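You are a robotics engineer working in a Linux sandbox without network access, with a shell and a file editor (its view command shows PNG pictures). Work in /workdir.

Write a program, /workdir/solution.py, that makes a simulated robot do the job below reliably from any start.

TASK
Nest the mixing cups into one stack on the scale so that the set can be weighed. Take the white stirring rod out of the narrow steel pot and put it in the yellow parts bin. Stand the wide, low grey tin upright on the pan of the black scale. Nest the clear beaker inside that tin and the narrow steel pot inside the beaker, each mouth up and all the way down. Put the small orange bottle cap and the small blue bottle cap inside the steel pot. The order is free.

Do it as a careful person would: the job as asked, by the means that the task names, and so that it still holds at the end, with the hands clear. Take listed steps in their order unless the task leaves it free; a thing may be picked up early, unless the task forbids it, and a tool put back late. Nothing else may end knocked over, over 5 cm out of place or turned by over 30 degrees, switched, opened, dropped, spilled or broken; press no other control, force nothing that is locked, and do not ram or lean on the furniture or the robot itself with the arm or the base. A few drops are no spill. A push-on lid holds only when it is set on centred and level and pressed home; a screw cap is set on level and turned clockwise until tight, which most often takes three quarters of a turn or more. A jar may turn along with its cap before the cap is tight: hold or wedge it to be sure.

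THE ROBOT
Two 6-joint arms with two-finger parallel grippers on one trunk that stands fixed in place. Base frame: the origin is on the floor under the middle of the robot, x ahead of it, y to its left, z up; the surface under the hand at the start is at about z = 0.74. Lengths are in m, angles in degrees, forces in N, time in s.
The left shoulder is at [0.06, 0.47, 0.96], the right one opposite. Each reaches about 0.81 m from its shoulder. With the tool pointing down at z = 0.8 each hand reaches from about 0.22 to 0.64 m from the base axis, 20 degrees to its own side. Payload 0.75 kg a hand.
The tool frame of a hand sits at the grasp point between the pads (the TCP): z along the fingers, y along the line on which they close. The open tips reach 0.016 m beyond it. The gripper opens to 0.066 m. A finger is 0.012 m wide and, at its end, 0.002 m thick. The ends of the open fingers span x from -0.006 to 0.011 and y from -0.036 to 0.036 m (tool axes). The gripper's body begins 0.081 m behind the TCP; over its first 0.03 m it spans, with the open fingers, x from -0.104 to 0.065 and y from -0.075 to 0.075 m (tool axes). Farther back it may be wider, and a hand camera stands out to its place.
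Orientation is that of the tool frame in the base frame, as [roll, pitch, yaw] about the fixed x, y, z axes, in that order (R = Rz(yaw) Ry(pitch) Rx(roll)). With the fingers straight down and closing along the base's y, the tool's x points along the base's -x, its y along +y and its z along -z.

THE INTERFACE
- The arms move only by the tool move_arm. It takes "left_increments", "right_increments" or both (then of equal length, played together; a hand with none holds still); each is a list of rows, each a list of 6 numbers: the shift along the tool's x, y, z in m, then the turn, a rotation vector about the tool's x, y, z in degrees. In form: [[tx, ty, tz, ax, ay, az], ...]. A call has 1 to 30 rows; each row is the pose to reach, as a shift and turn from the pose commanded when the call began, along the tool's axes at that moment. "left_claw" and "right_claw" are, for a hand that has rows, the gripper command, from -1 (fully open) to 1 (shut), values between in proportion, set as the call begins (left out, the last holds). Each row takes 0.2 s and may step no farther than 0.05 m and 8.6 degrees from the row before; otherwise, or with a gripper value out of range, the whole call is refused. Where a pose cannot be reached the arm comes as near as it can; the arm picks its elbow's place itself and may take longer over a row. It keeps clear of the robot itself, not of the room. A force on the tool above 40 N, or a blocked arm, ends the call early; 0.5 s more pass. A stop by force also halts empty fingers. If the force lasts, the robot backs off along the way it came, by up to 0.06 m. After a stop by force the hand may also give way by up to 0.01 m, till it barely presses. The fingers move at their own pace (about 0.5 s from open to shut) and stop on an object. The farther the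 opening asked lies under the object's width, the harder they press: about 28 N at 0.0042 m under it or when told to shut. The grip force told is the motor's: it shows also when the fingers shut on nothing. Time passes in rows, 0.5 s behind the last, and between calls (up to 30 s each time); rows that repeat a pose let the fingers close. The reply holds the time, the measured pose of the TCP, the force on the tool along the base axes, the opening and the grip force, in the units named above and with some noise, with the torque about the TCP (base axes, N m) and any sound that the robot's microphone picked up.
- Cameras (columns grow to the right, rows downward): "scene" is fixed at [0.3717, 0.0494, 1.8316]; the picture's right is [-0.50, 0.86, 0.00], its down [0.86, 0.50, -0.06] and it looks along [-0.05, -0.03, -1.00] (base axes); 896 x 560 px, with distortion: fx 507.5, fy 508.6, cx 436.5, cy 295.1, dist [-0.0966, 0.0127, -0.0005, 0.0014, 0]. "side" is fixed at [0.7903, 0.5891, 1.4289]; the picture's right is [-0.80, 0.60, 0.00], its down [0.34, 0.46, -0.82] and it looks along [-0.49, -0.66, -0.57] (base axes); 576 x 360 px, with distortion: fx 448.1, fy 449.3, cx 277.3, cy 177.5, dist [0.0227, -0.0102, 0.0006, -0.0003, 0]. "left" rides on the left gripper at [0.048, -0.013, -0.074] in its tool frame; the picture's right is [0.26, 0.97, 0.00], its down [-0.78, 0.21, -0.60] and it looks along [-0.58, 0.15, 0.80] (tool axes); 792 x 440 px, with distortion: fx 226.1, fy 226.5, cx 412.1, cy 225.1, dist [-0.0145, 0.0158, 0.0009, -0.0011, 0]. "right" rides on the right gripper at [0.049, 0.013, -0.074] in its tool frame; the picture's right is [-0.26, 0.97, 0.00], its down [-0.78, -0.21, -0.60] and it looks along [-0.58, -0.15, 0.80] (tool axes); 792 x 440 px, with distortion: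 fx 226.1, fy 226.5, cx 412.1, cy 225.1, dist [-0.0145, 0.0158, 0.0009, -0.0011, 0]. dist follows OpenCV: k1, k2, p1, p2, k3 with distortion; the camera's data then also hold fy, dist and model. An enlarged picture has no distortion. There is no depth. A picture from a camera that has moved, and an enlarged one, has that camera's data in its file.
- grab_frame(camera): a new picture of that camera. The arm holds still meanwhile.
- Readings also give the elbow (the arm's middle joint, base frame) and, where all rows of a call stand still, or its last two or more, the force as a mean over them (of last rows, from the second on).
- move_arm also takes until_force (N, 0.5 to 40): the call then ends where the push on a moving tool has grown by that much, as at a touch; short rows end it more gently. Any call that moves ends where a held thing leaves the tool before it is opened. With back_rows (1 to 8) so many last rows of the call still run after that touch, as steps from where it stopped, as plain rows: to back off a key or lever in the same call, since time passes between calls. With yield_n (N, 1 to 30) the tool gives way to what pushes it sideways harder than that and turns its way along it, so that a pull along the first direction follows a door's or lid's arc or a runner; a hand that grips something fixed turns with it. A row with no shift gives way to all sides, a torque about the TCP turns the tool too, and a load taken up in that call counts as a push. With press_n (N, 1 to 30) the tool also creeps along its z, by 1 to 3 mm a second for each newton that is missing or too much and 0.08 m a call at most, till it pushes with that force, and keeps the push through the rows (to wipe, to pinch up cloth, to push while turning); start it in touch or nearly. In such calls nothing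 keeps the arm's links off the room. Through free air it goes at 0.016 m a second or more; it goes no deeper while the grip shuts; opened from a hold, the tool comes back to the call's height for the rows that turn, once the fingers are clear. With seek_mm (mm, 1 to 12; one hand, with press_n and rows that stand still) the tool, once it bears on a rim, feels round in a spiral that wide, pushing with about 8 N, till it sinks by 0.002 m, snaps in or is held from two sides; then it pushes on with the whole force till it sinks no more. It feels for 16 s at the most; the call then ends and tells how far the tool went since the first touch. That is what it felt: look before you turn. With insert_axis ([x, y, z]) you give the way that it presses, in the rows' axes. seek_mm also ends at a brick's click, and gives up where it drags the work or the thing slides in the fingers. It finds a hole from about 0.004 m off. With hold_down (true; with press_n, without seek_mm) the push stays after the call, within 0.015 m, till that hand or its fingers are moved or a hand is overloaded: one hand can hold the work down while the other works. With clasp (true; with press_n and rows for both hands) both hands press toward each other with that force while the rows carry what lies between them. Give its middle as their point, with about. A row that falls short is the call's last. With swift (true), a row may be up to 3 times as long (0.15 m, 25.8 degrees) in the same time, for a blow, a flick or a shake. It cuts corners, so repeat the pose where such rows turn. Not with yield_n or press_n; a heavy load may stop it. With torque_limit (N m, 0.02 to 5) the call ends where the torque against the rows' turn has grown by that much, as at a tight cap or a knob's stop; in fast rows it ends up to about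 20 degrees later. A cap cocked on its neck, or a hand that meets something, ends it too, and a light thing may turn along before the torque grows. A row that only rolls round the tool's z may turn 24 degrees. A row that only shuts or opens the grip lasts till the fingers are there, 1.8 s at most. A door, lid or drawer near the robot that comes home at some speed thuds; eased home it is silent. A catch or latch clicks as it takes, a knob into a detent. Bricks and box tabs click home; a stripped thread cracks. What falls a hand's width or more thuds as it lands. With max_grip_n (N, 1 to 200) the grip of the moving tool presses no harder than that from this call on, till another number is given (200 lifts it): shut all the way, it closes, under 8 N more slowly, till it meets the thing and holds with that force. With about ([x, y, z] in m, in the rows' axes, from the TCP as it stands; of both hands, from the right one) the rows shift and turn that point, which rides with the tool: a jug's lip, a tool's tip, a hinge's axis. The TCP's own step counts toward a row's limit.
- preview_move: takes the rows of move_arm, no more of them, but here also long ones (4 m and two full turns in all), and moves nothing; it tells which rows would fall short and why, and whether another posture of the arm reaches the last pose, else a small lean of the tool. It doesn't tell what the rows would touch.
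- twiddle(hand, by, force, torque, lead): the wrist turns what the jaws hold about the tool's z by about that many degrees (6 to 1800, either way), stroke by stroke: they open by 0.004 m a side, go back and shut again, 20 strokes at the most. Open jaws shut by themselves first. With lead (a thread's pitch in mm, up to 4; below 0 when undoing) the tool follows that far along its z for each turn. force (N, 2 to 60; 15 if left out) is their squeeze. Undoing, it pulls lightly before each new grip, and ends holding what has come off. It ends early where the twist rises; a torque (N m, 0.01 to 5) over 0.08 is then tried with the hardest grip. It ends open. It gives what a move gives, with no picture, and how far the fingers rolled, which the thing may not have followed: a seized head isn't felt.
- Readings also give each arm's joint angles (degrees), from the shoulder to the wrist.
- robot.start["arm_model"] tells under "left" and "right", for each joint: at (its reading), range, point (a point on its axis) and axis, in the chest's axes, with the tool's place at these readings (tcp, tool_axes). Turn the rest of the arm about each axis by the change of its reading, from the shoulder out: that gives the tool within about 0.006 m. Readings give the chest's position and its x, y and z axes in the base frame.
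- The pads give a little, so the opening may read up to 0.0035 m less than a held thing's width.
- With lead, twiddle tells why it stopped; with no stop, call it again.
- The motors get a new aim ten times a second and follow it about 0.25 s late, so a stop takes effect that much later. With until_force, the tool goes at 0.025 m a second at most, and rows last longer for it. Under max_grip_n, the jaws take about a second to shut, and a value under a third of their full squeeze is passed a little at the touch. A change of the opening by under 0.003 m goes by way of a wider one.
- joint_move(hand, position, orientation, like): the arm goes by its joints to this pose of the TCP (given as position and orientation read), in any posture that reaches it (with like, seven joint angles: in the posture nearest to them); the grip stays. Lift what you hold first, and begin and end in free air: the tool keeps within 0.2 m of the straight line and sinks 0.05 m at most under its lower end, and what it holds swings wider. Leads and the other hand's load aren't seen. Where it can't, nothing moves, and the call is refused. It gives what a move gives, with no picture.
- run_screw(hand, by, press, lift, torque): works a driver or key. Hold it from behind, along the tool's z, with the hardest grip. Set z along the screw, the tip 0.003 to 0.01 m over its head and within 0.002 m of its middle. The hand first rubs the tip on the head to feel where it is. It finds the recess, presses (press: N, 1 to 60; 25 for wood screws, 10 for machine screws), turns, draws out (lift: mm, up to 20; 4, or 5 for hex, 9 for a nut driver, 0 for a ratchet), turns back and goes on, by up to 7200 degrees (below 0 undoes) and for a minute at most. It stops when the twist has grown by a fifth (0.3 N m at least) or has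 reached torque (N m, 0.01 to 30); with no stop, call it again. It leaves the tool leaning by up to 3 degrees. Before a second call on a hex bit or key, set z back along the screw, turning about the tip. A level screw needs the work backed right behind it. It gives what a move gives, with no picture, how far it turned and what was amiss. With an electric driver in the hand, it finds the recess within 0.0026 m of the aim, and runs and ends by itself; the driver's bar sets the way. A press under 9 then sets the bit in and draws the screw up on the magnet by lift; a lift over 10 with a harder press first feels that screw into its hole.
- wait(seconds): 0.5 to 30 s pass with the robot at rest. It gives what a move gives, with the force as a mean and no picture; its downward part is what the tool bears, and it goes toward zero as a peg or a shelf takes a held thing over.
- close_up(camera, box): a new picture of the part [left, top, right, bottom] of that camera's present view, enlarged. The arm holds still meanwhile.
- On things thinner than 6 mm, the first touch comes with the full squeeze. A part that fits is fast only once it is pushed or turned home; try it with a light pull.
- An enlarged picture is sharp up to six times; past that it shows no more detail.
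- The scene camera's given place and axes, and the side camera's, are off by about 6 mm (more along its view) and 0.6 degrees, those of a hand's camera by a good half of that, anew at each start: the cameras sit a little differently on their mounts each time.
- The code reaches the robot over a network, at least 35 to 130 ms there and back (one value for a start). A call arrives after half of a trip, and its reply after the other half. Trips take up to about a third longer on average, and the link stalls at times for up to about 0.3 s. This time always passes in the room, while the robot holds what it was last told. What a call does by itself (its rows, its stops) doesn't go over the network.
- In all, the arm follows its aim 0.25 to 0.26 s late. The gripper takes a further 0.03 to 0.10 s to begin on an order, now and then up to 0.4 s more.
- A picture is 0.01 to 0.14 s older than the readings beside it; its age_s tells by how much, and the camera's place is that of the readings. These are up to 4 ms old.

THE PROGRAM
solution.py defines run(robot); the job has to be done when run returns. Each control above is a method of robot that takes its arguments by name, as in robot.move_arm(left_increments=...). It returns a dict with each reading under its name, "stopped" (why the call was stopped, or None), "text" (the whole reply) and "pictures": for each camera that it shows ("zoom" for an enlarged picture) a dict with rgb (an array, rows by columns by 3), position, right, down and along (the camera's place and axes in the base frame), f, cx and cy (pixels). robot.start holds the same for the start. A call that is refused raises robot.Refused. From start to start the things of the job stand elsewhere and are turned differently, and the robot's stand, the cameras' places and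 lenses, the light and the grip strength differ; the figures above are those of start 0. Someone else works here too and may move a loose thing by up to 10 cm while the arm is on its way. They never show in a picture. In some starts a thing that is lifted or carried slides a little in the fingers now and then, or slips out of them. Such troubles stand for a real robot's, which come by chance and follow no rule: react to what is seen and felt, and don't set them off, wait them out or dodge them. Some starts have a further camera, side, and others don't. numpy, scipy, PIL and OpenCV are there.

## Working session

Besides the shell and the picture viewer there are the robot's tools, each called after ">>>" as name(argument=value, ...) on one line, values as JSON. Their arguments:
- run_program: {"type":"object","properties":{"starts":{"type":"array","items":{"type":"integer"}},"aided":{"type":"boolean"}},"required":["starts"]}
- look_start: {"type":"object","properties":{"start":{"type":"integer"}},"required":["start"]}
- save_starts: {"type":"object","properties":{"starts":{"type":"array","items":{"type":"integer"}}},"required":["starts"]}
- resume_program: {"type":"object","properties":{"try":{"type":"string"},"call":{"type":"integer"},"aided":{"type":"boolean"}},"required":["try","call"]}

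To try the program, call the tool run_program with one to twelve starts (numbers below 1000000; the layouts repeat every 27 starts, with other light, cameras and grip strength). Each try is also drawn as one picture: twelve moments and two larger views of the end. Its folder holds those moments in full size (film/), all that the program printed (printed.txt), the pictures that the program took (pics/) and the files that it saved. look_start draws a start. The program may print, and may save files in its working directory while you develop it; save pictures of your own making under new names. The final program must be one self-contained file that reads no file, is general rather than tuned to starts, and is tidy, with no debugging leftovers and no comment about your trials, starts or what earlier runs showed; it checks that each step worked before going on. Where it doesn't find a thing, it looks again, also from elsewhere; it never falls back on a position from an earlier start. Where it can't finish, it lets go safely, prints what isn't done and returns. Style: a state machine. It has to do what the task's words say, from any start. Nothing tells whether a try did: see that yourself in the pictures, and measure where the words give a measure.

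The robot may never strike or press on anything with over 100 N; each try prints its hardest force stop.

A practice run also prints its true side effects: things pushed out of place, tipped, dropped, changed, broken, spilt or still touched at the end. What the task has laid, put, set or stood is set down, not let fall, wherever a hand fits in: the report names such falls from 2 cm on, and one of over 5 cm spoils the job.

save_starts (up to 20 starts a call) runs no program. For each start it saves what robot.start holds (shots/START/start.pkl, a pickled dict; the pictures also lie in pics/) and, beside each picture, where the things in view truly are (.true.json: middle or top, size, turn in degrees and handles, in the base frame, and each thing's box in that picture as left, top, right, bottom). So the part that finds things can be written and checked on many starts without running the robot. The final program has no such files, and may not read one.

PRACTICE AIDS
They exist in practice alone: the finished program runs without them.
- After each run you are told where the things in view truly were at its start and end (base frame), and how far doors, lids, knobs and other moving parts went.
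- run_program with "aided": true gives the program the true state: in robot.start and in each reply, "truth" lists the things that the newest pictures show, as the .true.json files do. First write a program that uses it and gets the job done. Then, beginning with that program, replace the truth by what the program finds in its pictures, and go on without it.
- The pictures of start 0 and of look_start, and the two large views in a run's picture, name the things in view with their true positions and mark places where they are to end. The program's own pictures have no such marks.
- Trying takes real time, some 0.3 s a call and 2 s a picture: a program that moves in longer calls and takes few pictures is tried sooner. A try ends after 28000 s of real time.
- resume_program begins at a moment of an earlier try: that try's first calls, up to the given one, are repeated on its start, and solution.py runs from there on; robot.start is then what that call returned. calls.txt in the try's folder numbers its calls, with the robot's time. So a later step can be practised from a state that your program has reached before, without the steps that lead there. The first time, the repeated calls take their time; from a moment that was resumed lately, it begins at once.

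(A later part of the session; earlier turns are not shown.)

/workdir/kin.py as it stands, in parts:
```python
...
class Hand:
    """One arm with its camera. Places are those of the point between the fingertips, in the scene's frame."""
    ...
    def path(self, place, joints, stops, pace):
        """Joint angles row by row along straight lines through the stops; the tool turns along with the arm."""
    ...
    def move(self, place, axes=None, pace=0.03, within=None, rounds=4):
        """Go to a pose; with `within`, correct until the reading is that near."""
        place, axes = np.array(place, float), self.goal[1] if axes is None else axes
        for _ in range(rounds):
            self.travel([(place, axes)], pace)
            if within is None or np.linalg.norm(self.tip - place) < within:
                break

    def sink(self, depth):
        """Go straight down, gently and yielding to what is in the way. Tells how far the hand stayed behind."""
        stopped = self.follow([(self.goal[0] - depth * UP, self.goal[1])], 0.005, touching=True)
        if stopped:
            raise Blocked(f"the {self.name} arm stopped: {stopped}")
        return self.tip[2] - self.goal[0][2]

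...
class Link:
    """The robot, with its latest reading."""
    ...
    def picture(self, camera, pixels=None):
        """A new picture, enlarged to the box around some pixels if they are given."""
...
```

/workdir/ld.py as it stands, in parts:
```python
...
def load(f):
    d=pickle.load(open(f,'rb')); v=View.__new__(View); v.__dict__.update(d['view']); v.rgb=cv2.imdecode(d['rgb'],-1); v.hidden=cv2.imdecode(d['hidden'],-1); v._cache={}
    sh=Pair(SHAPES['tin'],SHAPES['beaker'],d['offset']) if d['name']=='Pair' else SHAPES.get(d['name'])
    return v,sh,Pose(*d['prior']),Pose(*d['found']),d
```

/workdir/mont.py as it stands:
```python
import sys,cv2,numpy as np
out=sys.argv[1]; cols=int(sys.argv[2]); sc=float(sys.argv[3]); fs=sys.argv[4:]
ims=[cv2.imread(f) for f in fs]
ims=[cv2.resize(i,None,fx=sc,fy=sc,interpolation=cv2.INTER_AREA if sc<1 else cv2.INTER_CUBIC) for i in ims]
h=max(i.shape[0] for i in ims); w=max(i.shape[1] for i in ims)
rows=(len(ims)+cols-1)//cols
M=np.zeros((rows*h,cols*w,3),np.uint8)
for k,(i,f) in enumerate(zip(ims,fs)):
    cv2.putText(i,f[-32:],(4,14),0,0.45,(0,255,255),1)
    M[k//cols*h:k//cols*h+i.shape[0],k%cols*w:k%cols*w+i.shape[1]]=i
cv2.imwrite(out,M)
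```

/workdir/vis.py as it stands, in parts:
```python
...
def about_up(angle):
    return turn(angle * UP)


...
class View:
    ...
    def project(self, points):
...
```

```bash
cd /workdir && ls runs/ && ls runs/014_start5 | head -20 && cat runs/014_start5/log.txt | cut -c1-220 | head -150; cat e_jam.py
```

```text
003_start0
004_start0
005_start1
006_start2
007_start1
008_start1
009_start1
009_start2
009_start3
010_start1
010_start16
011_start0
011_start16
011_start5
012_start11
012_start13
012_start16
012_start20
012_start25
012_start31
012_start38
012_start9
013_start11
013_start13
013_start20
013_start25
013_start31
013_start9
014_start5
015_start5
016_start5
017_start5
018_start5
L001.jpg
L001.pkl
L002.jpg
L002.pkl
L003.jpg
L003.pkl
L004.jpg
L004.pkl
L005.jpg
L005.pkl
L006.jpg
L006.pkl
L007.jpg
L007.pkl
L008.jpg
L008.pkl
L009.jpg
L009.pkl
L010.jpg
L010.pkl
   L001 #2 calibrate Wire off [-1.9  1.1  2.9] lean [-0.  0.] sup 0.93 seen 0.92
   L002 #4 calibrate Wire off [1.6 0.1 1.3] lean [-0.  0.] sup 0.83 seen 0.94
SURVEY #4 t=9
   L003 #5 <genexpr> scale off [ -1.6  -3.8 -12.8] lean [ 0. -0.] sup 0.95 seen 1.00
   L004 #5 <genexpr> scale off [ 7.8 -4.9  2.6] lean [0. 0.] sup 0.35 seen 1.00
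   L005 #5 <genexpr> scale off [ 14.9 -10.3  -4.4] lean [-0. -0.] sup 0.59 seen 1.00
   L006 #5 <genexpr> bin off [-1.7  1.  -3.5] lean [ 0. -0.] sup 0.67 seen 1.00
   L007 #5 <genexpr> bin off [-4.1  2.3 -0. ] lean [ 0. -0.] sup 0.47 seen 1.00
   L008 #6 fit_upright tin off [-5.7 -4.4 -3.5] lean [0. 0.] sup 0.83 seen 1.00
   L009 #6 fit_upright beaker off [-6.8  5.   1.7] lean [-0. -0.] sup 0.70 seen 1.00
   L010 #6 fit_upright pot off [-6.2 15.6 29.8] lean [0. 0.] sup 0.56 seen 1.00
   L011 #7 fit_upright beaker off [-2.1  0.5 -9.5] lean [0. 0.] sup 0.91 seen 1.00
   L012 #7 fit_upright pot off [-11.5  14.3  19.7] lean [ 0. -0.] sup 0.39 seen 1.00
   L013 #8 fit_upright pot off [-2.4 -2.3 10.3] lean [-0. -0.] sup 0.82 seen 1.00
   L014 #9 fit_upright blue cap off [  0.4  -2.  -17.4] lean [0. 0.] sup 0.91 seen 1.00
   L015 #10 fit_upright orange cap off [  0.2   0.5 -18.9] lean [-0. -0.] sup 0.79 seen 1.00
  AT scale [459.  35. 758.] bin [448. 288. 865.] tin [ 254. -156.  800.] beaker [ 387. -269.  835.] pot [292. 225. 820.] blue cap [270. -24. 756.] orange cap [271. 105. 756.] rod [292. 206. 816.] missing []
PLAN #11 t=9
  ==> ('rod', 'left', 1, 0) host bin tilt 45 cost 0.6 0
APPROACH #11 t=9 w 0.0660 tip [ 268.   388.7 1078.6] bias [0. 0. 0.] skew [0. 0. 0.]
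   L016 #14 sight pot off [10.9  3.4  0.9] lean [-2.3  0.5] sup 0.89 seen 0.94
GRASP #15 t=24 w 0.0400 tip [293.6 192.6 886.1] bias [-7.5 -4.  -0.6] skew [ 2.1  0.5 -0.9]
  load [58.9  1.8 10.1] lean [-57.1  -3.8] w 0.004
CARRY #19 t=30 w 0.0040 tip [291.8 152.9 957.6] bias [-7.5 -4.  -0.6] skew [ 2.1  0.5 -0.9]
ALIGN #20 t=34 w 0.0040 tip [426.  231.4 933.3] bias [-7.5 -4.  -0.6] skew [ 2.1  0.5 -0.9]
   L017 #21 confirm bin off [-1.2  4.5  0. ] lean [ 0. -0.] sup 0.66 seen 0.18
  XX Setback the bin is not where it was seen
RECOVER #21 t=34 w 0.0040 tip [426.  231.4 933.3] bias [-7.5 -4.  -0.6] skew [ 2.1  0.5 -0.9]
   sink #24 10.0 lag -0.3 side [-2.9  0.4] F [2.6, 0.3, 11.2] w 0.0040 EST mid [-151.9  -81.6] TRUE mid [-155.  -82.] tilt 31 z [0.754, 0.898] EST foot z 0.8232
SURVEY #28 t=52
   L018 #29 confirm scale off [ 2.3 -0.4 -8.8] lean [ 0. -0.] sup 0.91 seen 1.00
   L019 #29 confirm bin off [ 1.2  1.  -4.5] lean [ 0. -0.] sup 0.67 seen 1.00
   L020 #30 fit_upright tin off [-1.2  2.5 10.3] lean [0. 0.] sup 0.91 seen 1.00
   L021 #31 fit_upright beaker off [  2.   -3.6 -10.2] lean [0. 0.] sup 0.90 seen 1.00
   L022 #32 fit_upright pot off [-4.1  0.2 10.2] lean [ 0. -0.] sup 0.83 seen 1.00
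   L023 #33 fit_upright blue cap off [  0.3  -2.  -17.6] lean [0. 0.] sup 0.92 seen 1.00
   L024 #34 fit_upright orange cap off [  0.2   0.5 -18.8] lean [-0. -0.] sup 0.79 seen 1.00
  AT scale [459.  35. 758.] bin [448. 288. 865.] tin [ 253. -156.  800.] beaker [ 387. -269.  835.] pot [289. 227. 820.] blue cap [270. -24. 756.] orange cap [271. 105. 756.] rod [290. 208. 816.] missing []
PLAN #35 t=52
  ==> ('rod', 'left', 1, 0) host bin tilt 45 cost 0.6 0
APPROACH #35 t=52 w 0.0200 tip [ 260.   385.2 1077.8] bias [-7.5 -4.  -0.6] skew [ 2.1  0.5 -0.9]
   L025 #38 sight pot off [-0.2  0.2  0.2] lean [-0.   0.2] sup 0.91 seen 0.95
GRASP #40 t=64 w 0.0400 tip [291.1 195.4 885.2] bias [-7.3 -4.6 -0.8] skew [ 2.1  0.7 -0.9]
  load [58.3  2.2 10.9] lean [-56.9  -6.8] w 0.004
CARRY #43 t=69 w 0.0040 tip [294.5 154.7 954.8] bias [-7.3 -4.6 -0.8] skew [ 2.1  0.7 -0.9]
ALIGN #44 t=74 w 0.0040 tip [428.9 234.7 932.5] bias [-7.3 -4.6 -0.8] skew [ 2.1  0.7 -0.9]
   L026 #45 confirm bin off [-1.2  4.6  0. ] lean [0. 0.] sup 0.67 seen 0.18
  XX Setback the bin is not where it was seen
RECOVER #45 t=74 w 0.0040 tip [428.9 234.7 932.5] bias [-7.3 -4.6 -0.8] skew [ 2.1  0.7 -0.9]
   sink #48 10.0 lag 1.2 side [ 0.5 -1.4] F [-0.1, 0.2, 7.8] w 0.0040 EST mid [-155.2  -78.6] TRUE mid [-159.  -79.] tilt 30 z [0.752, 0.897] EST foot z 0.8222
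SURVEY #52 t=91
   L027 #53 confirm scale off [ 2.1 -0.3 -8.8] lean [ 0. -0.] sup 0.91 seen 1.00
   L028 #53 confirm bin off [ 1.3  1.1 -4.9] lean [ 0. -0.] sup 0.67 seen 1.00
   L029 #54 fit_upright tin off [-0.4  1.5  7.3] lean [0. 0.] sup 0.87 seen 1.00
   L030 #55 fit_upright beaker off [ 1.8 -3.5 -9.9] lean [0. 0.] sup 0.91 seen 1.00
   L031 #56 fit_upright pot off [-3.9  0.4  9.7] lean [-0. -0.] sup 0.83 seen 1.00
   L032 #57 fit_upright blue cap off [  0.4  -2.  -17.5] lean [0. 0.] sup 0.91 seen 1.00
   L033 #58 fit_upright orange cap off [  0.2   0.5 -18.8] lean [-0. -0.] sup 0.79 seen 1.00
  AT scale [459.  35. 758.] bin [448. 288. 865.] tin [ 253. -156.  800.] beaker [ 387. -269.  835.] pot [285. 229. 820.] blue cap [270. -24. 756.] orange cap [271. 105. 756.] rod [289. 210. 816.] missing []
PLAN #59 t=91
  ==> ('rod', 'left', 1, 0) host bin tilt 45 cost 0.5 0
APPROACH #59 t=91 w 0.0200 tip [ 261.4  385.  1078.6] bias [-7.4 -4.3 -0.7] skew [ 2.1  0.7 -0.9]
   L034 #62 sight pot off [-0.4 -0.4  0.7] lean [-0.2  0.2] sup 0.89 seen 0.99
GRASP #66 t=106 w 0.0400 tip [291.5 196.7 885. ] bias [-6.8 -4.1 -1.4] skew [ 2.2  0.9 -0.9]
  load [58.3  2.5 11.1] lean [-55.6 -13.7] w 0.004
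CARRY #72 t=114 w 0.0040 tip [299.2 156.1 956. ] bias [-6.8 -4.1 -1.4] skew [ 2.2  0.9 -0.9]
ALIGN #73 t=119 w 0.0040 tip [427.7 236.7 933.9] bias [-6.8 -4.1 -1.4] skew [ 2.2  0.9 -0.9]
   L035 #74 confirm bin off [ 4.7 -5.   0. ] lean [-0.  0.] sup 0.69 seen 0.19
  XX Setback the bin is not where it was seen
RECOVER #74 t=119 w 0.0040 tip [427.7 236.7 933.9] bias [-6.8 -4.1 -1.4] skew [ 2.2  0.9 -0.9]
   sink #77 10.0 lag -0.7 side [-1.2  1.8] F [0.6, 2.7, 8.9] w 0.0040 EST mid [-154.6  -78.4] TRUE mid [-159.  -80.] tilt 30 z [0.754, 0.898] EST foot z 0.8228
SURVEY #81 t=136
   L036 #82 confirm scale off [ 2.1 -0.3 -8.8] lean [ 0. -0.] sup 0.91 seen 1.00
   L037 #82 confirm bin off [ 1.1  1.  -4.7] lean [ 0. -0.] sup 0.68 seen 1.00
   L038 #83 fit_upright tin off [-0.4  2.5 10.2] lean [0. 0.] sup 0.91 seen 1.00
   L039 #84 fit_upright beaker off [  1.8  -3.5 -10. ] lean [0. 0.] sup 0.91 seen 1.00
   L040 #85 fit_upright pot off [-5.6 -0.5 10.3] lean [ 0. -0.] sup 0.83 seen 1.00
   L041 #86 fit_upright blue cap off [  0.4  -2.1 -17.6] lean [0. 0.] sup 0.91 seen 1.00
   L042 #87 fit_upright orange cap off [  0.2   0.6 -18.6] lean [-0. -0.] sup 0.80 seen 1.00
  AT scale [459.  35. 758.] bin [448. 288. 865.] tin [ 253. -156.  800.] beaker [ 387. -269.  835.] pot [281. 230. 820.] blue cap [270. -24. 756.] orange cap [271. 105. 756.] rod [286. 212. 816.] missing []
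PLAN #88 t=136
  ==> ('rod', 'left', 1, 180) host bin tilt 45 cost 3.6 0
APPROACH #88 t=136 w 0.0200 tip [ 261.3  384.3 1077.4] bias [-7.3 -4.1 -0.8] skew [ 2.2  0.9 -0.9]
   L043 #92 sight pot off [ 4.1  0.4 -4.9] lean [-9.4  3.5] sup 0.74 seen 0.96
GRASP #93 t=151 w 0.0400 tip [292.1 197.4 885.7] bias [  3.6 -10.2   3.5] skew [-4.9 -5.6 -3.7]
  load [-58.1  -6.4  14.8] lean [-54.4 -18. ] w 0.004
CARRY #97 t=158 w 0.0040 tip [303.3 158.1 956.1] bias [  3.6 -10.2   3.5] skew [-4.9 -5.6 -3.7]
ALIGN #98 t=162 w 0.0040 tip [427.1 237.5 936.7] bias [  3.6 -10.2   3.5] skew [-4.9 -5.6 -3.7]
   L044 #99 confirm bin off [2.1 2.3 1.2] lean [ 0. -0.] sup 0.73 seen 0.41
  load [-58.1  -6.4  14.8] lean [-53.7  20. ] w 0.004
LOWER #99 t=162 w 0.0040 tip [427.1 237.5 936.7] bias [  3.6 -10.2   3.5] skew [-4.9 -5.6 -3.7]
   sink #102 8.0 lag 0.8 side [-1.4  1.1] F [4.2, -3.3, 10.5] w 0.0040 EST mid [3.9 0. ] TRUE mid [-14.   6.] tilt 77 z [0.744, 0.792] EST foot z 0.7731
RELEASE #102 t=167 w 0.0040 tip [429.  237.  777.8] bias [  3.6 -10.2   3.5] skew [-4.9 -5.6 -3.7]
SURVEY #105 t=176
   L045 #106 confirm scale off [ 2.1 -0.3 -8.8] lean [ 0. -0.] sup 0.91 seen 1.00
   L046 #106 confirm bin off [-1.1 -1.4 -5.2] lean [ 0. -0.] sup 0.67 seen 1.00
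   L047 #107 fit_upright tin off [-0.5  2.3 10.2] lean [0. 0.] sup 0.90 seen 1.00
   L048 #108 fit_upright beaker off [  1.9  -3.5 -10.1] lean [0. 0.] sup 0.91 seen 1.00
   L049 #109 fit_upright pot off [-15.7  -4.9   5.8] lean [0. 0.] sup 0.62 seen 1.00
   L050 #110 fit_upright blue cap off [  0.4  -2.  -17.5] lean [0. 0.] sup 0.92 seen 1.00
   L051 #111 fit_upright orange cap off [  0.1   0.6 -18.8] lean [-0. -0.] sup 0.79 seen 1.00
   L052 #113 find_rod rod off [-4.1  8.5 -5.7] lean [0. 0.] sup 0.51 seen 1.00
   L053 #114 find_rod rod off [-10.1   6.7  -2.1] lean [ 0. -0.] sup 0.65 seen 1.00
  AT scale [459.  35. 758.] bin [448. 288. 865.] tin [ 253. -156.  800.] beaker [ 387. -269.  835.] pot [265. 226. 820.] blue cap [270. -24. 756.] orange cap [271. 105. 756.] rod [ 382. -363.  742.] missing []
PLAN #114 t=176
  ==> ('tin', 'right', 0, 1) host scale tilt 18 cost 0.9 [450.2  23.6 818. ]
APPROACH #114 t=176 w 0.0660 tip [ 266.3 -395.2 1080.5] bias [-7.  -4.4 -0.7] skew [0. 0. 0.]
   L054 #117 sight tin off [ 6.7  7.4 -6. ] lean [1.6 2.7] sup 0.67 seen 0.92
   L055 #119 sight tin off [-1.2 -4.8  3.4] lean [-1.2 -0.6] sup 0.59 seen 0.85
GRASP #119 t=189 w 0.0340 tip [ 217.8 -130.4  813.5] bias [-13.9  -9.9   0.9] skew [-0.6 -2.1  0.2]
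  !! #120 None | right hand out of reach, approached as far as the arm can: row 3 (row 3: the arm would meet the robot's body; short by 0.005 m and 0.0 degrees) right joints allow a turn about the tool's z of: [100.0, 0.
  !! #121 None | right hand out of reach, approached as far as the arm can: row 1 (row 1: the arm would meet the robot's body; short by 0.008 m and 1.0 degrees) right joints allow a turn about the tool's z of: [100.0, 0.
  !! #122 None | right hand out of reach, approached as far as the arm can: row 1 (row 1: the arm would meet the robot's body; short by 0.006 m and 0.0 degrees) right joints allow a turn about the tool's z of: [100.0, 0.
  !! #123 None | right hand out of reach, approached as far as the arm can: row 1 (row 1: the arm would meet the robot's body; short by 0.006 m and 0.0 degrees) right joints allow a turn about the tool's z of: [100.0, 0.
   L056 #126 measure_load tin off [ 0.8  5.1 -0.1] lean [ 0.8 -4.4] sup 0.79 seen 0.52
  load [ -4.1 -42.7  -8.9] lean [ 1.  -3.9] w 0.003
CARRY #126 t=195 w 0.0030 tip [ 214.8 -132.9  798.3] bias [-13.9  -9.9   0.9] skew [-0.6 -2.1  0.2]
ALIGN #127 t=200 w 0.0035 tip [417.2  54.2 808.1] bias [-13.9  -9.9   0.9] skew [-0.6 -2.1  0.2]
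   L057 #128 confirm scale off [ 1.1 -0.5 -5.4] lean [ 0. -0.] sup 0.80 seen 0.51
   L058 #129 measure_load tin off [ 0.4 -0.4  3.1] lean [-3.1  1.9] sup 0.77 seen 0.51
  load [ -5.  -43.2 -11.9] lean [-2.7 -2.7] w 0.0035
LOWER #129 t=200 w 0.0035 tip [417.2  54.2 808.1] bias [-13.9  -9.9   0.9] skew [-0.6 -2.1  0.2]
   sink #133 15.0 lag 6.0 side [-0.4 -0.4] F [-4.7, -5.9, 8.3] w 0.0035 EST mid [ -7.9 -11. ] TRUE mid [ -9. -10.] tilt 5 z [0.756, 0.827] EST foot z 0.7661
RELEASE #133 t=205 w 0.0035 tip [413.9  46.8 807.4] bias [-13.9  -9.9   0.9] skew [-0.6 -2.1  0.2]
   L059 #136 sight tin off [0.8 1.6 0.7] lean [-2.1 -0.3] sup 0.66 seen 0.78
SURVEY #137 t=212
   L060 #138 confirm scale off [ 2.4 -0.1 -8.9] lean [ 0. -0.] sup 0.91 seen 1.00
   L061 #138 confirm bin off [ 1.2  1.1 -4.9] lean [ 0. -0.] sup 0.67 seen 1.00
   L062 #139 fit_upright tin off [0.9 1.  4.3] lean [-0. -0.] sup 0.82 seen 1.00
   L063 #140 fit_upright beaker off [  1.9  -3.8 -10.7] lean [0. 0.] sup 0.91 seen 1.00
   L064 #141 fit_upright pot off [-3.4 -2.6  9.6] lean [-0. -0.] sup 0.84 seen 1.00
   L065 #142 fit_upright blue cap off [  0.4  -2.  -17.5] lean [0. 0.] sup 0.91 seen 1.00
   L066 #143 fit_upright orange cap off [  0.2   0.6 -18.8] lean [-0. -0.] sup 0.80 seen 1.00
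   L067 #145 find_rod rod off [-5.   6.5 -4.6] lean [-0.  0.] sup 0.51 seen 1.00
   L068 #146 find_rod rod off [-6.1  7.1 -0.7] lean [ 0. -0.] sup 0.65 seen 1.00
  AT scale [459.  35. 758.] bin [448. 288. 865.] tin [452.  24. 818.] beaker [ 387. -269.  835.] pot [262. 225. 820.] blue cap [270. -24. 756.] orange cap [271. 105. 756.] rod [ 382. -363.  742.] missing []
PLAN #146 t=212
  ==> ('beaker', 'right', 0, 1) host tin tilt 30 cost 3.2 [452.2  24.4 857. ]
APPROACH #146 t=212 w 0.0125 tip [ 248.5 -404.2 1065.6] bias [-15.4 -14.8   3.8] skew [-2.  -0.6  0.6]
   L069 #149 sight beaker off [ 0.8 -6.4  6.9] lean [-1.8 -0.5] sup 0.73 seen 1.00
   L070 #152 sight beaker off [-0.7 -2.1  0.3] lean [-1.4 -0.1] sup 0.90 seen 0.84
GRASP #152 t=226 w 0.0345 tip [ 371.5 -236.   849.1] bias [-13.2  -5.7  -2.1] skew [-3.3  2.3  1.5]
   L071 #157 measure_load beaker off [ 0.3  3.9 -1.9] lean [ 1.  -1.7] sup 0.75 seen 0.42
  load [ -4.7 -31.9 -14.8] lean [ 1.8 -1.1] w 0.0045
CARRY #157 t=232 w 0.0045 tip [ 371.5 -238.7  832.2] bias [-13.2  -5.7  -2.1] skew [-3.3  2.3  1.5]
ALIGN #158 t=236 w 0.0045 tip [510.2   0.2 903.2] bias [-13.2  -5.7  -2.1] skew [-3.3  2.3  1.5]
   L072 #159 measure_load beaker off [ 1.  -0.4 -0.8] lean [ 1. -1.] sup 0.79 seen 0.42
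   L073 #160 sight tin off [13.9  7.8 -2.9] lean [-4.4  4.1] sup 0.41 seen 0.54
  XX Setback the tin is not where it was seen
RECOVER #160 t=236 w 0.0045 tip [510.2   0.2 903.2] bias [-13.2  -5.7  -2.1] skew [-3.3  2.3  1.5]
import sys; sys.path.insert(0,'/workdir')
from plan import *
import pickle
np.set_printoptions(suppress=True,precision=1,linewidth=200)
ANG=13
def run(robot):
    st=pickle.load(open('/workdir/shots/5/start.pkl','rb'))
    class R:
        start=st
        def __getattr__(s,n): return getattr(robot,n)
    L=Link(R()); L.reading=robot.wait(seconds=.5); h=Hand(L,'left'); h.bias=np.array([-7.2,-3.3,3.6])/1000; h.goal=h.tip,h.read_axes
    def T(tag):
        r=robot.grab_frame(camera='left'); t={x['name']:x for x in r['truth']}; a,b=t['stirrer pot'],t['lab beaker']
        print(tag,'tipz %.0f'%(h.tip[2]*1000),'Fz',h.value('ft_force')[2],'pot',a['centre'],a['tilt'],a['yaw'],'bk',b['centre'],b['tilt'],b['yaw'],'rel',(b['yaw']-a['yaw'])%360)
    p=h.tip; A=h.read_axes; c=p+A[:,1]*.0293
    h.move(p-.025*UP,A,pace=.008); T('in')
    Z=about_up(math.radians(ANG)); q=c+Z@(p-c)
    h.move(q-.028*UP,Z@A,pace=.008); T('turned')
    for d in(.03,.008,.006,.006,.006):
        lag=h.sink(d); T('lag %.1f'%(lag*1000))
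        if lag>.005: break
    h.grip(.009); T('open'); h.move(h.tip+.03*UP); T('end')
```

View /workdir/start0/pics/000_scene.png

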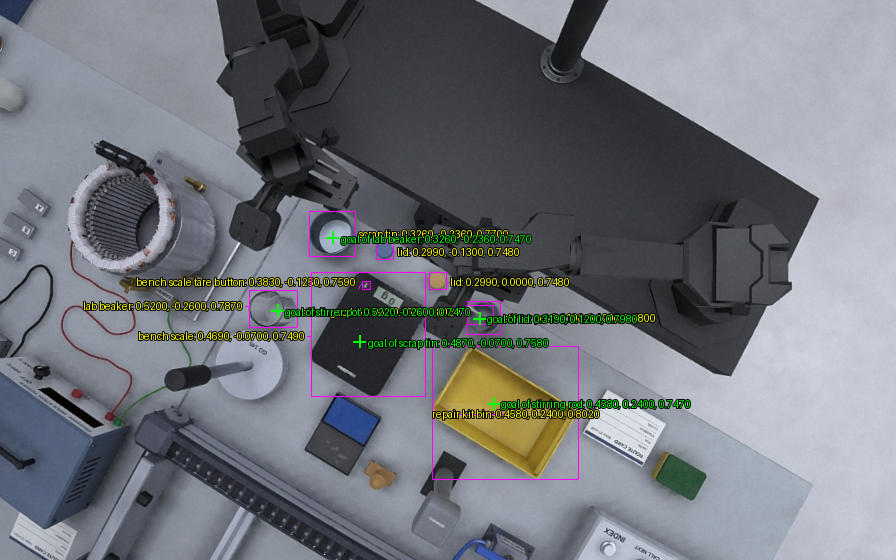

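```bash
cd /workdir && python - <<'E'
import json,glob
for s in (0,5,9):
    f=sorted(glob.glob(f'shots/{s}/**/*scene*.true.json',recursive=True))[0]
    d=json.load(open(f))
    for t in (d if isinstance(d,list) else d.get('things',d)):
        if s==0 or t['name'] in('lab beaker','stirrer pot','scrap tin'): print(s,t)
E
for r in 015 016 017 018; do echo == $r; cat runs/${r}_start5/printed.txt | cut -c1-230; ls runs/${r}_start5; done
```

```text
0 {'name': 'stirring rod', 'centre': [0.319, 0.101, 0.816], 'size': [0.012, 0.005, 0.16], 'yaw': -90.0, 'tilt': 30, 'foot_top_z': [0.744, 0.888], 'box': [467, 305, 493, 324]}
0 {'name': 'repair kit bin', 'centre': [0.458, 0.24, 0.802], 'size': [0.15, 0.235, 0.125], 'yaw': -1.0, 'tilt': 0, 'foot_top_z': [0.74, 0.865], 'handles': [[0.455, 0.125, 0.805]], 'box': [432, 346, 578, 479]}
0 {'name': 'scrap tin', 'centre': [0.326, -0.236, 0.77], 'size': [0.09, 0.088, 0.06], 'yaw': -1.0, 'tilt': 0, 'foot_top_z': [0.74, 0.8], 'box': [309, 211, 355, 256]}
0 {'name': 'bench scale pan', 'top': [0.487, -0.07, 0.758], 'size': [0.146, 0.14], 'yaw': -90.0}
0 {'name': 'lab beaker', 'centre': [0.52, -0.26, 0.787], 'size': [0.075, 0.071, 0.095], 'yaw': -4.0, 'tilt': 0, 'foot_top_z': [0.74, 0.835], 'box': [249, 290, 297, 327]}
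0 {'name': 'stirrer pot', 'centre': [0.319, 0.12, 0.78], 'size': [0.064, 0.062, 0.08], 'yaw': -90.0, 'tilt': 0, 'foot_top_z': [0.74, 0.82], 'box': [467, 301, 500, 334]}
0 {'name': 'lid', 'centre': [0.299, 0.0, 0.748], 'size': [0.036, 0.036, 0.016], 'yaw': -90.0, 'tilt': 0, 'foot_top_z': [0.74, 0.756], 'box': [429, 272, 446, 289]}
0 {'name': 'lid', 'centre': [0.299, -0.13, 0.748], 'size': [0.036, 0.036, 0.016], 'yaw': -90.0, 'tilt': 0, 'foot_top_z': [0.74, 0.756], 'box': [376, 242, 393, 259]}
0 {'name': 'bench scale tare button', 'centre': [0.383, -0.125, 0.759], 'handles': [[0.383, -0.125, 0.761]], 'moves': 'slides', 'axis': [0.0, 0.0, -1.0], 'now': -0.0, 'shut_open': [0.0, 0.002], 'box': [362, 281, 370, 289]}
0 {'name': 'bench scale', 'centre': [0.469, -0.07, 0.749], 'size': [0.17, 0.22, 0.018], 'yaw': -90.0, 'tilt': 0, 'foot_top_z': [0.74, 0.758], 'box': [311, 272, 425, 396]}
5 {'name': 'scrap tin', 'centre': [0.263, -0.154, 0.77], 'size': [0.09, 0.088, 0.06], 'yaw': 149.0, 'tilt': 0, 'foot_top_z': [0.74, 0.8], 'box': [457, 243, 499, 289]}
5 {'name': 'lab beaker', 'centre': [0.399, -0.269, 0.787], 'size': [0.075, 0.071, 0.095], 'yaw': 118.0, 'tilt': 0, 'foot_top_z': [0.74, 0.835], 'box': [428, 158, 464, 205]}
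5 {'name': 'stirrer pot', 'centre': [0.3, 0.228, 0.78], 'size': [0.064, 0.062, 0.08], 'yaw': -90.0, 'tilt': 0, 'foot_top_z': [0.74, 0.82], 'box': [339, 406, 377, 442]}
9 {'name': 'scrap tin', 'centre': [0.378, -0.313, 0.77], 'size': [0.09, 0.088, 0.06], 'yaw': 127.0, 'tilt': 0, 'foot_top_z': [0.74, 0.8], 'box': [263, 406, 325, 466]}
9 {'name': 'lab beaker', 'centre': [0.422, -0.184, 0.787], 'size': [0.075, 0.071, 0.095], 'yaw': 50.0, 'tilt': 0, 'foot_top_z': [0.74, 0.835], 'box': [352, 394, 403, 442]}
9 {'name': 'stirrer pot', 'centre': [0.35, 0.17, 0.78], 'size': [0.064, 0.062, 0.08], 'yaw': -90.0, 'tilt': 0, 'foot_top_z': [0.74, 0.82], 'box': [523, 245, 569, 295]}
== 015
start tip [433.4 -10.6 904.4] F [-1.7, 1.5, -9.1] w 0.0088 ([0.464, 0.018, 0.835], 1, -44.0, [0.794, 0.875]) ([0.465, 0.017, 0.809], 0, 142.0, [0.762, 0.857])
gripped tip [434.8  -9.  872.6] F [-2.0, 2.6, -3.1] w 0.003 ([0.465, 0.018, 0.835], 0, -45.0, [0.795, 0.875]) ([0.466, 0.017, 0.81], 0, 140.0, [0.762, 0.858])
up tip [433.4  -7.3 879.2] F [-1.1, 0.7, -12.2] w 0.003 ([0.463, 0.019, 0.842], 1, -46.0, [0.801, 0.882]) ([0.464, 0.019, 0.816], 1, 140.0, [0.768, 0.865])
yaw 0 lag 4.0 tip [435.8 -10.9 872.5] F [5.5, -7.2, 6.9] w 0.003 ([0.466, 0.016, 0.835], 1, -46.0, [0.794, 0.875]) ([0.467, 0.015, 0.809], 0, 140.0, [0.762, 0.857])
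yaw 0 lag 9.8 tip [436.2 -12.8 870.3] F [7.1, -8.8, 10.4] w 0.003 ([0.466, 0.015, 0.833], 2, -45.0, [0.792, 0.874]) ([0.467, 0.014, 0.81], 1, 141.0, [0.762, 0.858])
yaw 0 lag 15.8 tip [436.7 -15.1 868.3] F [8.8, -12.4, 14.3] w 0.003 ([0.466, 0.013, 0.832], 3, -45.0, [0.79, 0.873]) ([0.467, 0.013, 0.81], 2, 141.0, [0.761, 0.859])
yaw 11 lag 1.3 tip [437.1 -14.7 869.8] F [-1.6, 3.3, 3.6] w 0.003 ([0.462, 0.016, 0.832], 1, -36.0, [0.791, 0.873]) ([0.463, 0.016, 0.81], 1, 151.0, [0.762, 0.859])
yaw 11 lag 8.0 tip [437.8 -17.4 868.5] F [-2.2, 2.8, 7.9] w 0.003 ([0.463, 0.014, 0.832], 2, -35.0, [0.79, 0.873]) ([0.464, 0.014, 0.81], 1, 151.0, [0.761, 0.859])
yaw 11 lag 15.8 tip [438.4 -19.2 868.3] F [2.2, -3.3, 13.9] w 0.003 ([0.464, 0.013, 0.832], 3, -35.0, [0.789, 0.874]) ([0.465, 0.013, 0.81], 2, 151.0, [0.761, 0.86])
yaw 22 lag 2.8 tip [444.9 -16.7 871.3] F [3.2, -5.1, 4.7] w 0.003 ([0.465, 0.016, 0.833], 1, -25.0, [0.792, 0.874]) ([0.466, 0.016, 0.812], 1, 162.0, [0.763, 0.86])
yaw 22 lag 8.0 tip [445.4 -18.5 868.5] F [-0.7, -0.6, 9.2] w 0.003 ([0.465, 0.016, 0.831], 2, -24.0, [0.79, 0.872]) ([0.467, 0.015, 0.81], 1, 163.0, [0.761, 0.858])
yaw 22 lag 15.6 tip [446.2 -21.2 868.1] F [11.5, -16.5, 13.9] w 0.003 ([0.466, 0.014, 0.831], 3, -24.0, [0.789, 0.873]) ([0.467, 0.014, 0.81], 2, 163.0, [0.761, 0.86])
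calls.txt
film
film.png
pics
printed.txt
solution.py
== 016
in tipz 902 Fz 6.1 pot [0.462, 0.019, 0.869] 1 -44.0 bk [0.463, 0.018, 0.809] 0 142.0 rel 186.0
turned tipz 909 Fz -5.8 pot [0.461, 0.02, 0.876] 1 -31.0 bk [0.463, 0.019, 0.809] 0 143.0 rel 174.0
lag 1.4 tipz 880 Fz 4.7 pot [0.462, 0.018, 0.848] 1 -31.0 bk [0.464, 0.017, 0.81] 1 143.0 rel 174.0
lag 1.4 tipz 872 Fz 5.4 pot [0.462, 0.017, 0.84] 1 -31.0 bk [0.464, 0.017, 0.81] 1 143.0 rel 174.0
lag 3.8 tipz 869 Fz 8.5 pot [0.463, 0.018, 0.837] 1 -31.0 bk [0.464, 0.017, 0.81] 1 143.0 rel 174.0
lag 7.2 tipz 866 Fz 10.9 pot [0.464, 0.017, 0.835] 1 -31.0 bk [0.465, 0.016, 0.81] 1 142.0 rel 173.0
open tipz 862 Fz 4.7 pot [0.464, 0.019, 0.834] 1 -31.0 bk [0.465, 0.018, 0.809] 0 142.0 rel 173.0
end tipz 893 Fz -5.7 pot [0.464, 0.019, 0.834] 1 -31.0 bk [0.465, 0.018, 0.809] 0 142.0 rel 173.0
calls.txt
film
film.png
pics
printed.txt
solution.py
== 017
over tipz 885 Fz -3.6 pot [0.464, 0.018, 0.835] 1 -44.0 bk [0.465, 0.017, 0.809] 0 142.0 rel 186.0
lag 2.8 side [ 0.1 -1.3] None tipz 871 Fz 7.0 pot [0.464, 0.018, 0.835] 1 -44.0 bk [0.465, 0.017, 0.809] 0 142.0 rel 186.0
lag 3.9 side [ 1.3 -1.5] None tipz 867 Fz 11.1 pot [0.463, 0.018, 0.833] 1 -44.0 bk [0.465, 0.017, 0.809] 0 142.0 rel 186.0
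lag 9.0 side [-0.3  0.5] None tipz 867 Fz 1.5 pot [0.462, 0.02, 0.833] 1 -44.0 bk [0.463, 0.019, 0.809] 0 142.0 rel 186.0
lag 13.4 side [ 1.1 -0.4] None tipz 866 Fz 12.8 pot [0.463, 0.019, 0.832] 1 -44.0 bk [0.464, 0.018, 0.809] 0 142.0 rel 186.0
lag 16.3 side [ 1.9 -1.4] None tipz 864 Fz 16.7 pot [0.463, 0.018, 0.831] 0 -44.0 bk [0.464, 0.017, 0.809] 0 143.0 rel 187.0
lag 21.2 side [ 1.3 -1.3] None tipz 864 Fz 7.5 pot [0.463, 0.018, 0.83] 0 -44.0 bk [0.464, 0.017, 0.809] 0 142.0 rel 186.0
lag 26.1 side [ 0.9 -0.9] None tipz 864 Fz 10.0 pot [0.463, 0.019, 0.83] 1 -44.0 bk [0.464, 0.018, 0.809] 0 143.0 rel 187.0
lag 30.1 side [ 1.7 -1.6] None tipz 863 Fz 22.6 pot [0.463, 0.018, 0.829] 0 -44.0 bk [0.464, 0.017, 0.809] 0 143.0 rel 187.0
lag 34.6 side [ 0.6 -1. ] fell short tipz 863 Fz 12.6 pot [0.462, 0.019, 0.828] 1 -44.0 bk [0.464, 0.018, 0.809] 0 143.0 rel 187.0
end tipz 900 Fz -8.5 pot [0.458, 0.023, 0.828] 0 -44.0 bk [0.46, 0.022, 0.809] 0 143.0 rel 187.0
calls.txt
film
film.png
pics
printed.txt
solution.py
== 018
in tipz 902 Fz 5.9 pot [0.462, 0.02, 0.869] 1 -44.0 bk [0.463, 0.018, 0.809] 0 142.0 rel 186.0
turned tipz 909 Fz -4.1 pot [0.462, 0.02, 0.876] 1 -38.0 bk [0.463, 0.019, 0.809] 0 143.0 rel 181.0
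lag 1.2 tipz 880 Fz 4.9 pot [0.463, 0.018, 0.848] 1 -38.0 bk [0.464, 0.017, 0.81] 0 142.0 rel 180.0
lag 1.6 tipz 873 Fz 5.1 pot [0.463, 0.018, 0.84] 1 -37.0 bk [0.464, 0.017, 0.81] 1 142.0 rel 179.0
lag 5.0 tipz 870 Fz 8.5 pot [0.464, 0.017, 0.838] 0 -38.0 bk [0.465, 0.017, 0.81] 1 142.0 rel 180.0
open tipz 868 Fz 6.1 pot [0.463, 0.019, 0.837] 1 -38.0 bk [0.464, 0.018, 0.809] 0 141.0 rel 179.0
end tipz 900 Fz -6.9 pot [0.463, 0.019, 0.837] 1 -38.0 bk [0.464, 0.018, 0.809] 0 141.0 rel 179.0
calls.txt
film
film.png
pics
printed.txt
solution.py
```

```bash
cd /workdir && sed -n '150,400p' runs/014_start5/log.txt | grep -v "fit_upright\|confirm\|find_rod" | cut -c1-220 | tail -62
```

```text
GRASP #300 t=408 w 0.0560 tip [279.8 -26.9 774.2] bias [-13.    3.    4.5] skew [-4.9 -5.6 -3.7]
  load [-2.7  1.1 -9.4] lean [0. 0.] w 0.0343
CARRY #306 t=417 w 0.0343 tip [270.9 -24.  760.7] bias [-13.    3.    4.5] skew [-4.9 -5.6 -3.7]
ALIGN #307 t=420 w 0.0340 tip [214.5 178.5 837.5] bias [-13.    3.    4.5] skew [-4.9 -5.6 -3.7]
   L134 #308 sight pot off [-4.   2.2  9.3] lean [-5.2  0. ] sup 0.57 seen 0.95
   L135 #310 sight pot off [-1.1  0.2 -0.4] lean [-0. -0.] sup 0.58 seen 0.61
   L136 #312 sight pot off [0.7 0.2 0.4] lean [-0.  0.] sup 0.66 seen 0.66
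  load [-2.7  1.1 -9.4] lean [0.1 0. ] w 0.0343
LOWER #312 t=424 w 0.0343 tip [261.2 226.3 834.1] bias [-7.6  0.3 -0.8] skew [-0.6 -2.8 -4.8]
   sink #316 20.0 lag 1.3 side [-0.6  0.5] F [1.7, -1.1, 7.3] w 0.0340 
   sink #317 5.3 lag 1.5 side [ 0.1 -0.4] F [3.6, -2.4, 7.0] w 0.0340 
RELEASE #317 t=431 w 0.0340 tip [261.7 223.9 812.4] bias [-7.6  0.3 -0.8] skew [-0.6 -2.8 -4.8]
SURVEY #321 t=438
  AT scale [459.  35. 758.] bin [448. 288. 865.] tin [453.  17. 818.] beaker [453.  16. 857.] pot [261. 224. 820.] blue cap [261. 224. 759.] orange cap [271. 105. 756.] rod [ 381. -363.  742.] missing []
PLAN #329 t=438
  ==> ('orange cap', 'left', 0, 0) host pot tilt 0 cost 0.8 [261.2 224.5 822. ]
APPROACH #329 t=438 w 0.0400 tip [ 261.8  385.2 1077.6] bias [-7.3 -4.1 -0.6] skew [-0.6 -2.8 -4.8]
   L145 #332 sight orange cap off [ 7.9 -7.2 -3.4] lean [-0.  0.] sup 0.79 seen 1.00
   L146 #334 sight orange cap off [-3.6  1.4 -1.2] lean [-0.  0.] sup 0.88 seen 1.00
GRASP #334 t=450 w 0.0560 tip [275.1 103.9 773.9] bias [-11.6   1.6   4. ] skew [-0.6 -2.8 -4.8]
  load [-0.9 -1.1 -8.8] lean [-0.3  0.4] w 0.0348
CARRY #339 t=457 w 0.0348 tip [271.1 106.5 762.4] bias [-11.6   1.6   4. ] skew [-0.6 -2.8 -4.8]
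ALIGN #340 t=460 w 0.0348 tip [213.3 179.7 839. ] bias [-11.6   1.6   4. ] skew [-0.6 -2.8 -4.8]
   L147 #341 sight pot off [-1.8  2.5  3.6] lean [-1.8  2.1] sup 0.71 seen 0.84
   L148 #343 sight pot off [-2.  -0.8  2.5] lean [-0. -0.] sup 0.74 seen 0.57
   L149 #345 sight pot off [ 1.3  0.1 -1.1] lean [-0.  0.] sup 0.77 seen 0.61
  load [-0.9 -1.1 -8.8] lean [-0.   0.1] w 0.0348
LOWER #345 t=463 w 0.0348 tip [259.1 225.5 838.4] bias [-8.7 -0.7 -1.3] skew [-0.2 -0.1 -4.8]
   sink #347 20.0 lag 0.4 side [ 1.6 -1.4] F [2.1, -1.3, 6.9] w 0.0348 
   sink #348 4.4 lag -0.8 side [-0.4  0.5] F [2.0, -2.9, 5.9] w 0.0348 
RELEASE #348 t=468 w 0.0348 tip [262.3 225.3 812. ] bias [-8.7 -0.7 -1.3] skew [-0.2 -0.1 -4.8]
SURVEY #352 t=474
  AT scale [459.  35. 758.] bin [448. 288. 865.] tin [453.  17. 818.] beaker [453.  16. 857.] pot [262. 225. 820.] blue cap [262. 225. 759.] orange cap [262. 225. 759.] rod [ 379. -363.  742.] missing []
PLAN #361 t=474
  ==> ('pot', 'left', 0, -1) host beaker tilt 18 cost 1.6 [453.2  16.2 845. ]
APPROACH #361 t=474 w 0.0398 tip [ 263.2  383.4 1077.3] bias [-7.4 -4.1 -0.3] skew [-0.2 -0.1 -4.8]
   L159 #364 sight pot off [ 1.1 -3.2  2. ] lean [-2.   0.7] sup 0.83 seen 0.95
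   L160 #366 sight pot off [-0.4 -0.9 -0.4] lean [ 0.1 -0.1] sup 0.86 seen 0.84
GRASP #366 t=486 w 0.0297 tip [238.6 208.2 834.8] bias [-6.1 -0.8 -0.9] skew [ 0.8  1.5 -5.1]
   L161 #371 measure_load pot off [-2.3  1.1 -1. ] lean [1. 1.] sup 0.81 seen 0.52
  load [ -1.5  29.4 -11.6] lean [1.3 0.7] w 0.0035
CARRY #371 t=492 w 0.0035 tip [236.5 206.5 822.6] bias [-6.1 -0.8 -0.9] skew [ 0.8  1.5 -5.1]
ALIGN #372 t=497 w 0.0035 tip [361.3 -60.1 956.7] bias [-6.1 -0.8 -0.9] skew [ 0.8  1.5 -5.1]
   L162 #373 measure_load pot off [-0.1  0.1 -0.3] lean [0.4 0.2] sup 0.92 seen 0.52
   L163 #374 sight tin off [-0.8  6.4 -4.3] lean [-0.4 -0.2] sup 0.85 seen 0.79
   L164 #374 sight_host beaker off [-0.  -3.2  1.9] lean [-0. -0.] sup 0.89 seen 0.82
   L165 #376 measure_load pot off [ 0.1 -0.  -0. ] lean [0.1 0. ] sup 0.91 seen 0.52
   L166 #377 sight Pair off [ 2.  -2.1  0.3] lean [-0.  0.] sup 0.87 seen 0.49
   L167 #379 measure_load pot off [-0.2 -0.   0.2] lean [-0.1  0. ] sup 0.92 seen 0.52
   L168 #380 sight Pair off [ 0.8 -1.3  0.3] lean [0. 0.] sup 0.84 seen 0.51
  load [ -1.2  29.3 -11.6] lean [-0.   0.1] w 0.0035
LOWER #380 t=501 w 0.0035 tip [433.   -5.8 937.1] bias [-7.2 -3.3  3.6] skew [ 1.2  1.6 -5.3]
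   sink #384 20.0 lag -4.8 side [-0.7  0. ] F [4.4, -4.8, 4.3] w 0.0035 EST mid [0.4 0.8] TRUE mid [-0.4 -0.2] tilt 0 z [0.865, 0.945] EST foot z 0.8687
   sink #386 46.0 lag 1.2 side [ 0.7 -0.7] F [2.1, -3.9, 5.6] w 0.0035 EST mid [-0.4  0.7] TRUE mid [-0.4 -0.2] tilt 0 z [0.84, 0.921] EST foot z 0.8441
   sink #388 13.0 lag 7.9 side [ 1.1 -1. ] F [5.1, -7.0, 9.2] w 0.0035 EST mid [ 0.4 -0.2] TRUE mid [-0.4 -1.2] tilt 0 z [0.8, 0.881] EST foot z 0.8040
RELEASE #388 t=512 w 0.0035 tip [434.8  -9.7 866.5] bias [-7.2 -3.3  3.6] skew [ 1.2  1.6 -5.3]
   L169 #391 sight pot off [ 9.8 -4.1  7.2] lean [ 3.2 -2.6] sup 0.46 seen 0.87
  XX Setback the pot is not where it was seen
RECOVER #391 t=514 w 0.0088 tip [433.5 -10.1 903.5] bias [-7.2 -3.3  3.6] skew [ 1.2  1.6 -5.3]
SURVEY #393 t=520
  AT scale [459.  35. 758.] bin [448. 288. 865.] tin [455.  17. 818.] beaker [455.  15. 857.] pot [462.  13. 845.] blue cap [462.  13. 784.] orange cap [462.  13. 784.] rod [ 382. -363.  742.] missing []
PLAN #402 t=520
```

```bash
cd /workdir && python mont.py v/a.jpg 2 0.9 runs/014_start5/L069.jpg runs/014_start5/L159.jpg runs/014_start5/L164.jpg runs/014_start5/L169.jpg; ls runs/017_start5/film runs/017_start5/pics | head -40
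```

```text
runs/017_start5/film:
00_512s.png
01_512s.png
02_512s.png
03_512s.png
04_512s.png
05_512s.png
06_536s.png
07_536s.png
08_536s.png
09_536s.png
10_536s.png
11_536s.png

runs/017_start5/pics:
438_left.json
438_left.png
440_left.json
440_left.png
442_left.json
442_left.png
444_left.json
444_left.png
446_left.json
446_left.png
448_left.json
448_left.png
450_left.json
450_left.png
452_left.json
452_left.png
454_left.json
454_left.png
456_left.json
456_left.png
458_left.json
458_left.png
```

View /workdir/v/a.jpg

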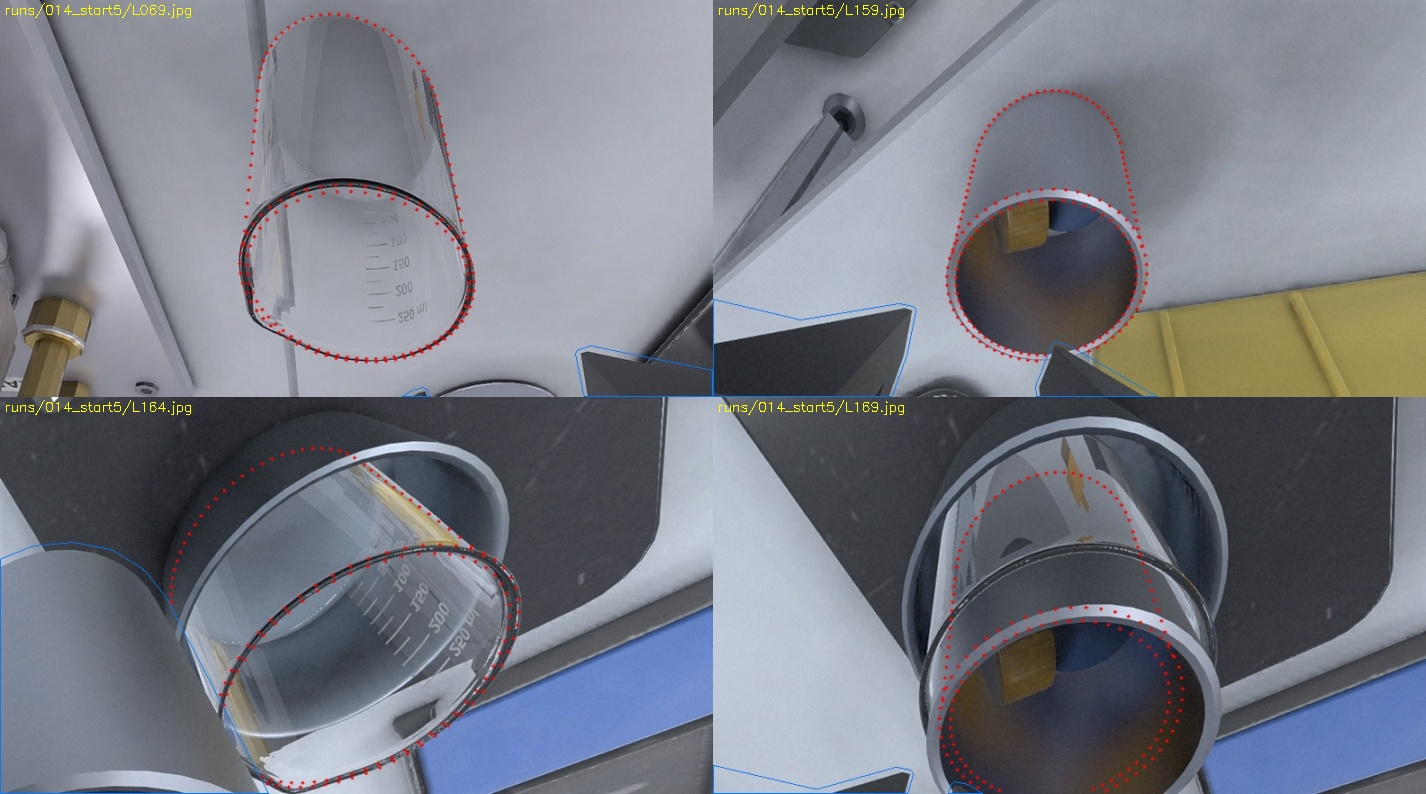

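```bash
cd /workdir && cat > e_yaw.py <<'E'
import sys; sys.path.insert(0,'/workdir')
from plan import *
import pickle
np.set_printoptions(suppress=True,precision=1,linewidth=200)
def run(robot):
    st=pickle.load(open('/workdir/shots/5/start.pkl','rb'))
    class R:
        start=st
        def __getattr__(s,n): return getattr(robot,n)
    L=Link(R()); L.reading=robot.wait(seconds=.5); h=Hand(L,'left'); h.bias=np.array([-7.2,-3.3,3.6])/1000; h.goal=h.tip,h.read_axes
    def T():
        r=robot.grab_frame(camera='left'); t={x['name']:x for x in r['truth']}; a,b=t['stirrer pot'],t['lab beaker']
        return a['centre'][2],b['centre'][2],(b['yaw']-a['yaw'])%360
    p=h.tip; A=h.read_axes; c=p+A[:,1]*.0293
    h.move(p-.025*UP,A,pace=.008)
    for ang in (-7,-13,-20,-28,19,24,30,9,3):
        Z=about_up(math.radians(ang)); q=c+Z@(p-c)
        h.move(q-.04*UP,Z@A,pace=.008); h.sink(.015); out=[]
        for k in range(14):
            lag=h.sink(.003); out.append('%.1f'%(lag*1000))
            if lag>.0028 or h.tip[2]<.858: break
        a=T(); h.move(h.tip+.02*UP,pace=.02); b=T()
        print(ang,'lags',*out[-4:],'seat',a,'lifted',b)
        if b[1]>.814: break
    v=L.picture('side' if 'side' in L.lens else 'scene',L.lens['side' if 'side' in L.lens else 'scene'].project(np.array([[.465,.017,.74],[.465,.017,.92],[.42,.06,.8],[.51,-.03,.8]])))
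E
cp e_yaw.py solution.py
```

```text
(no output)
```

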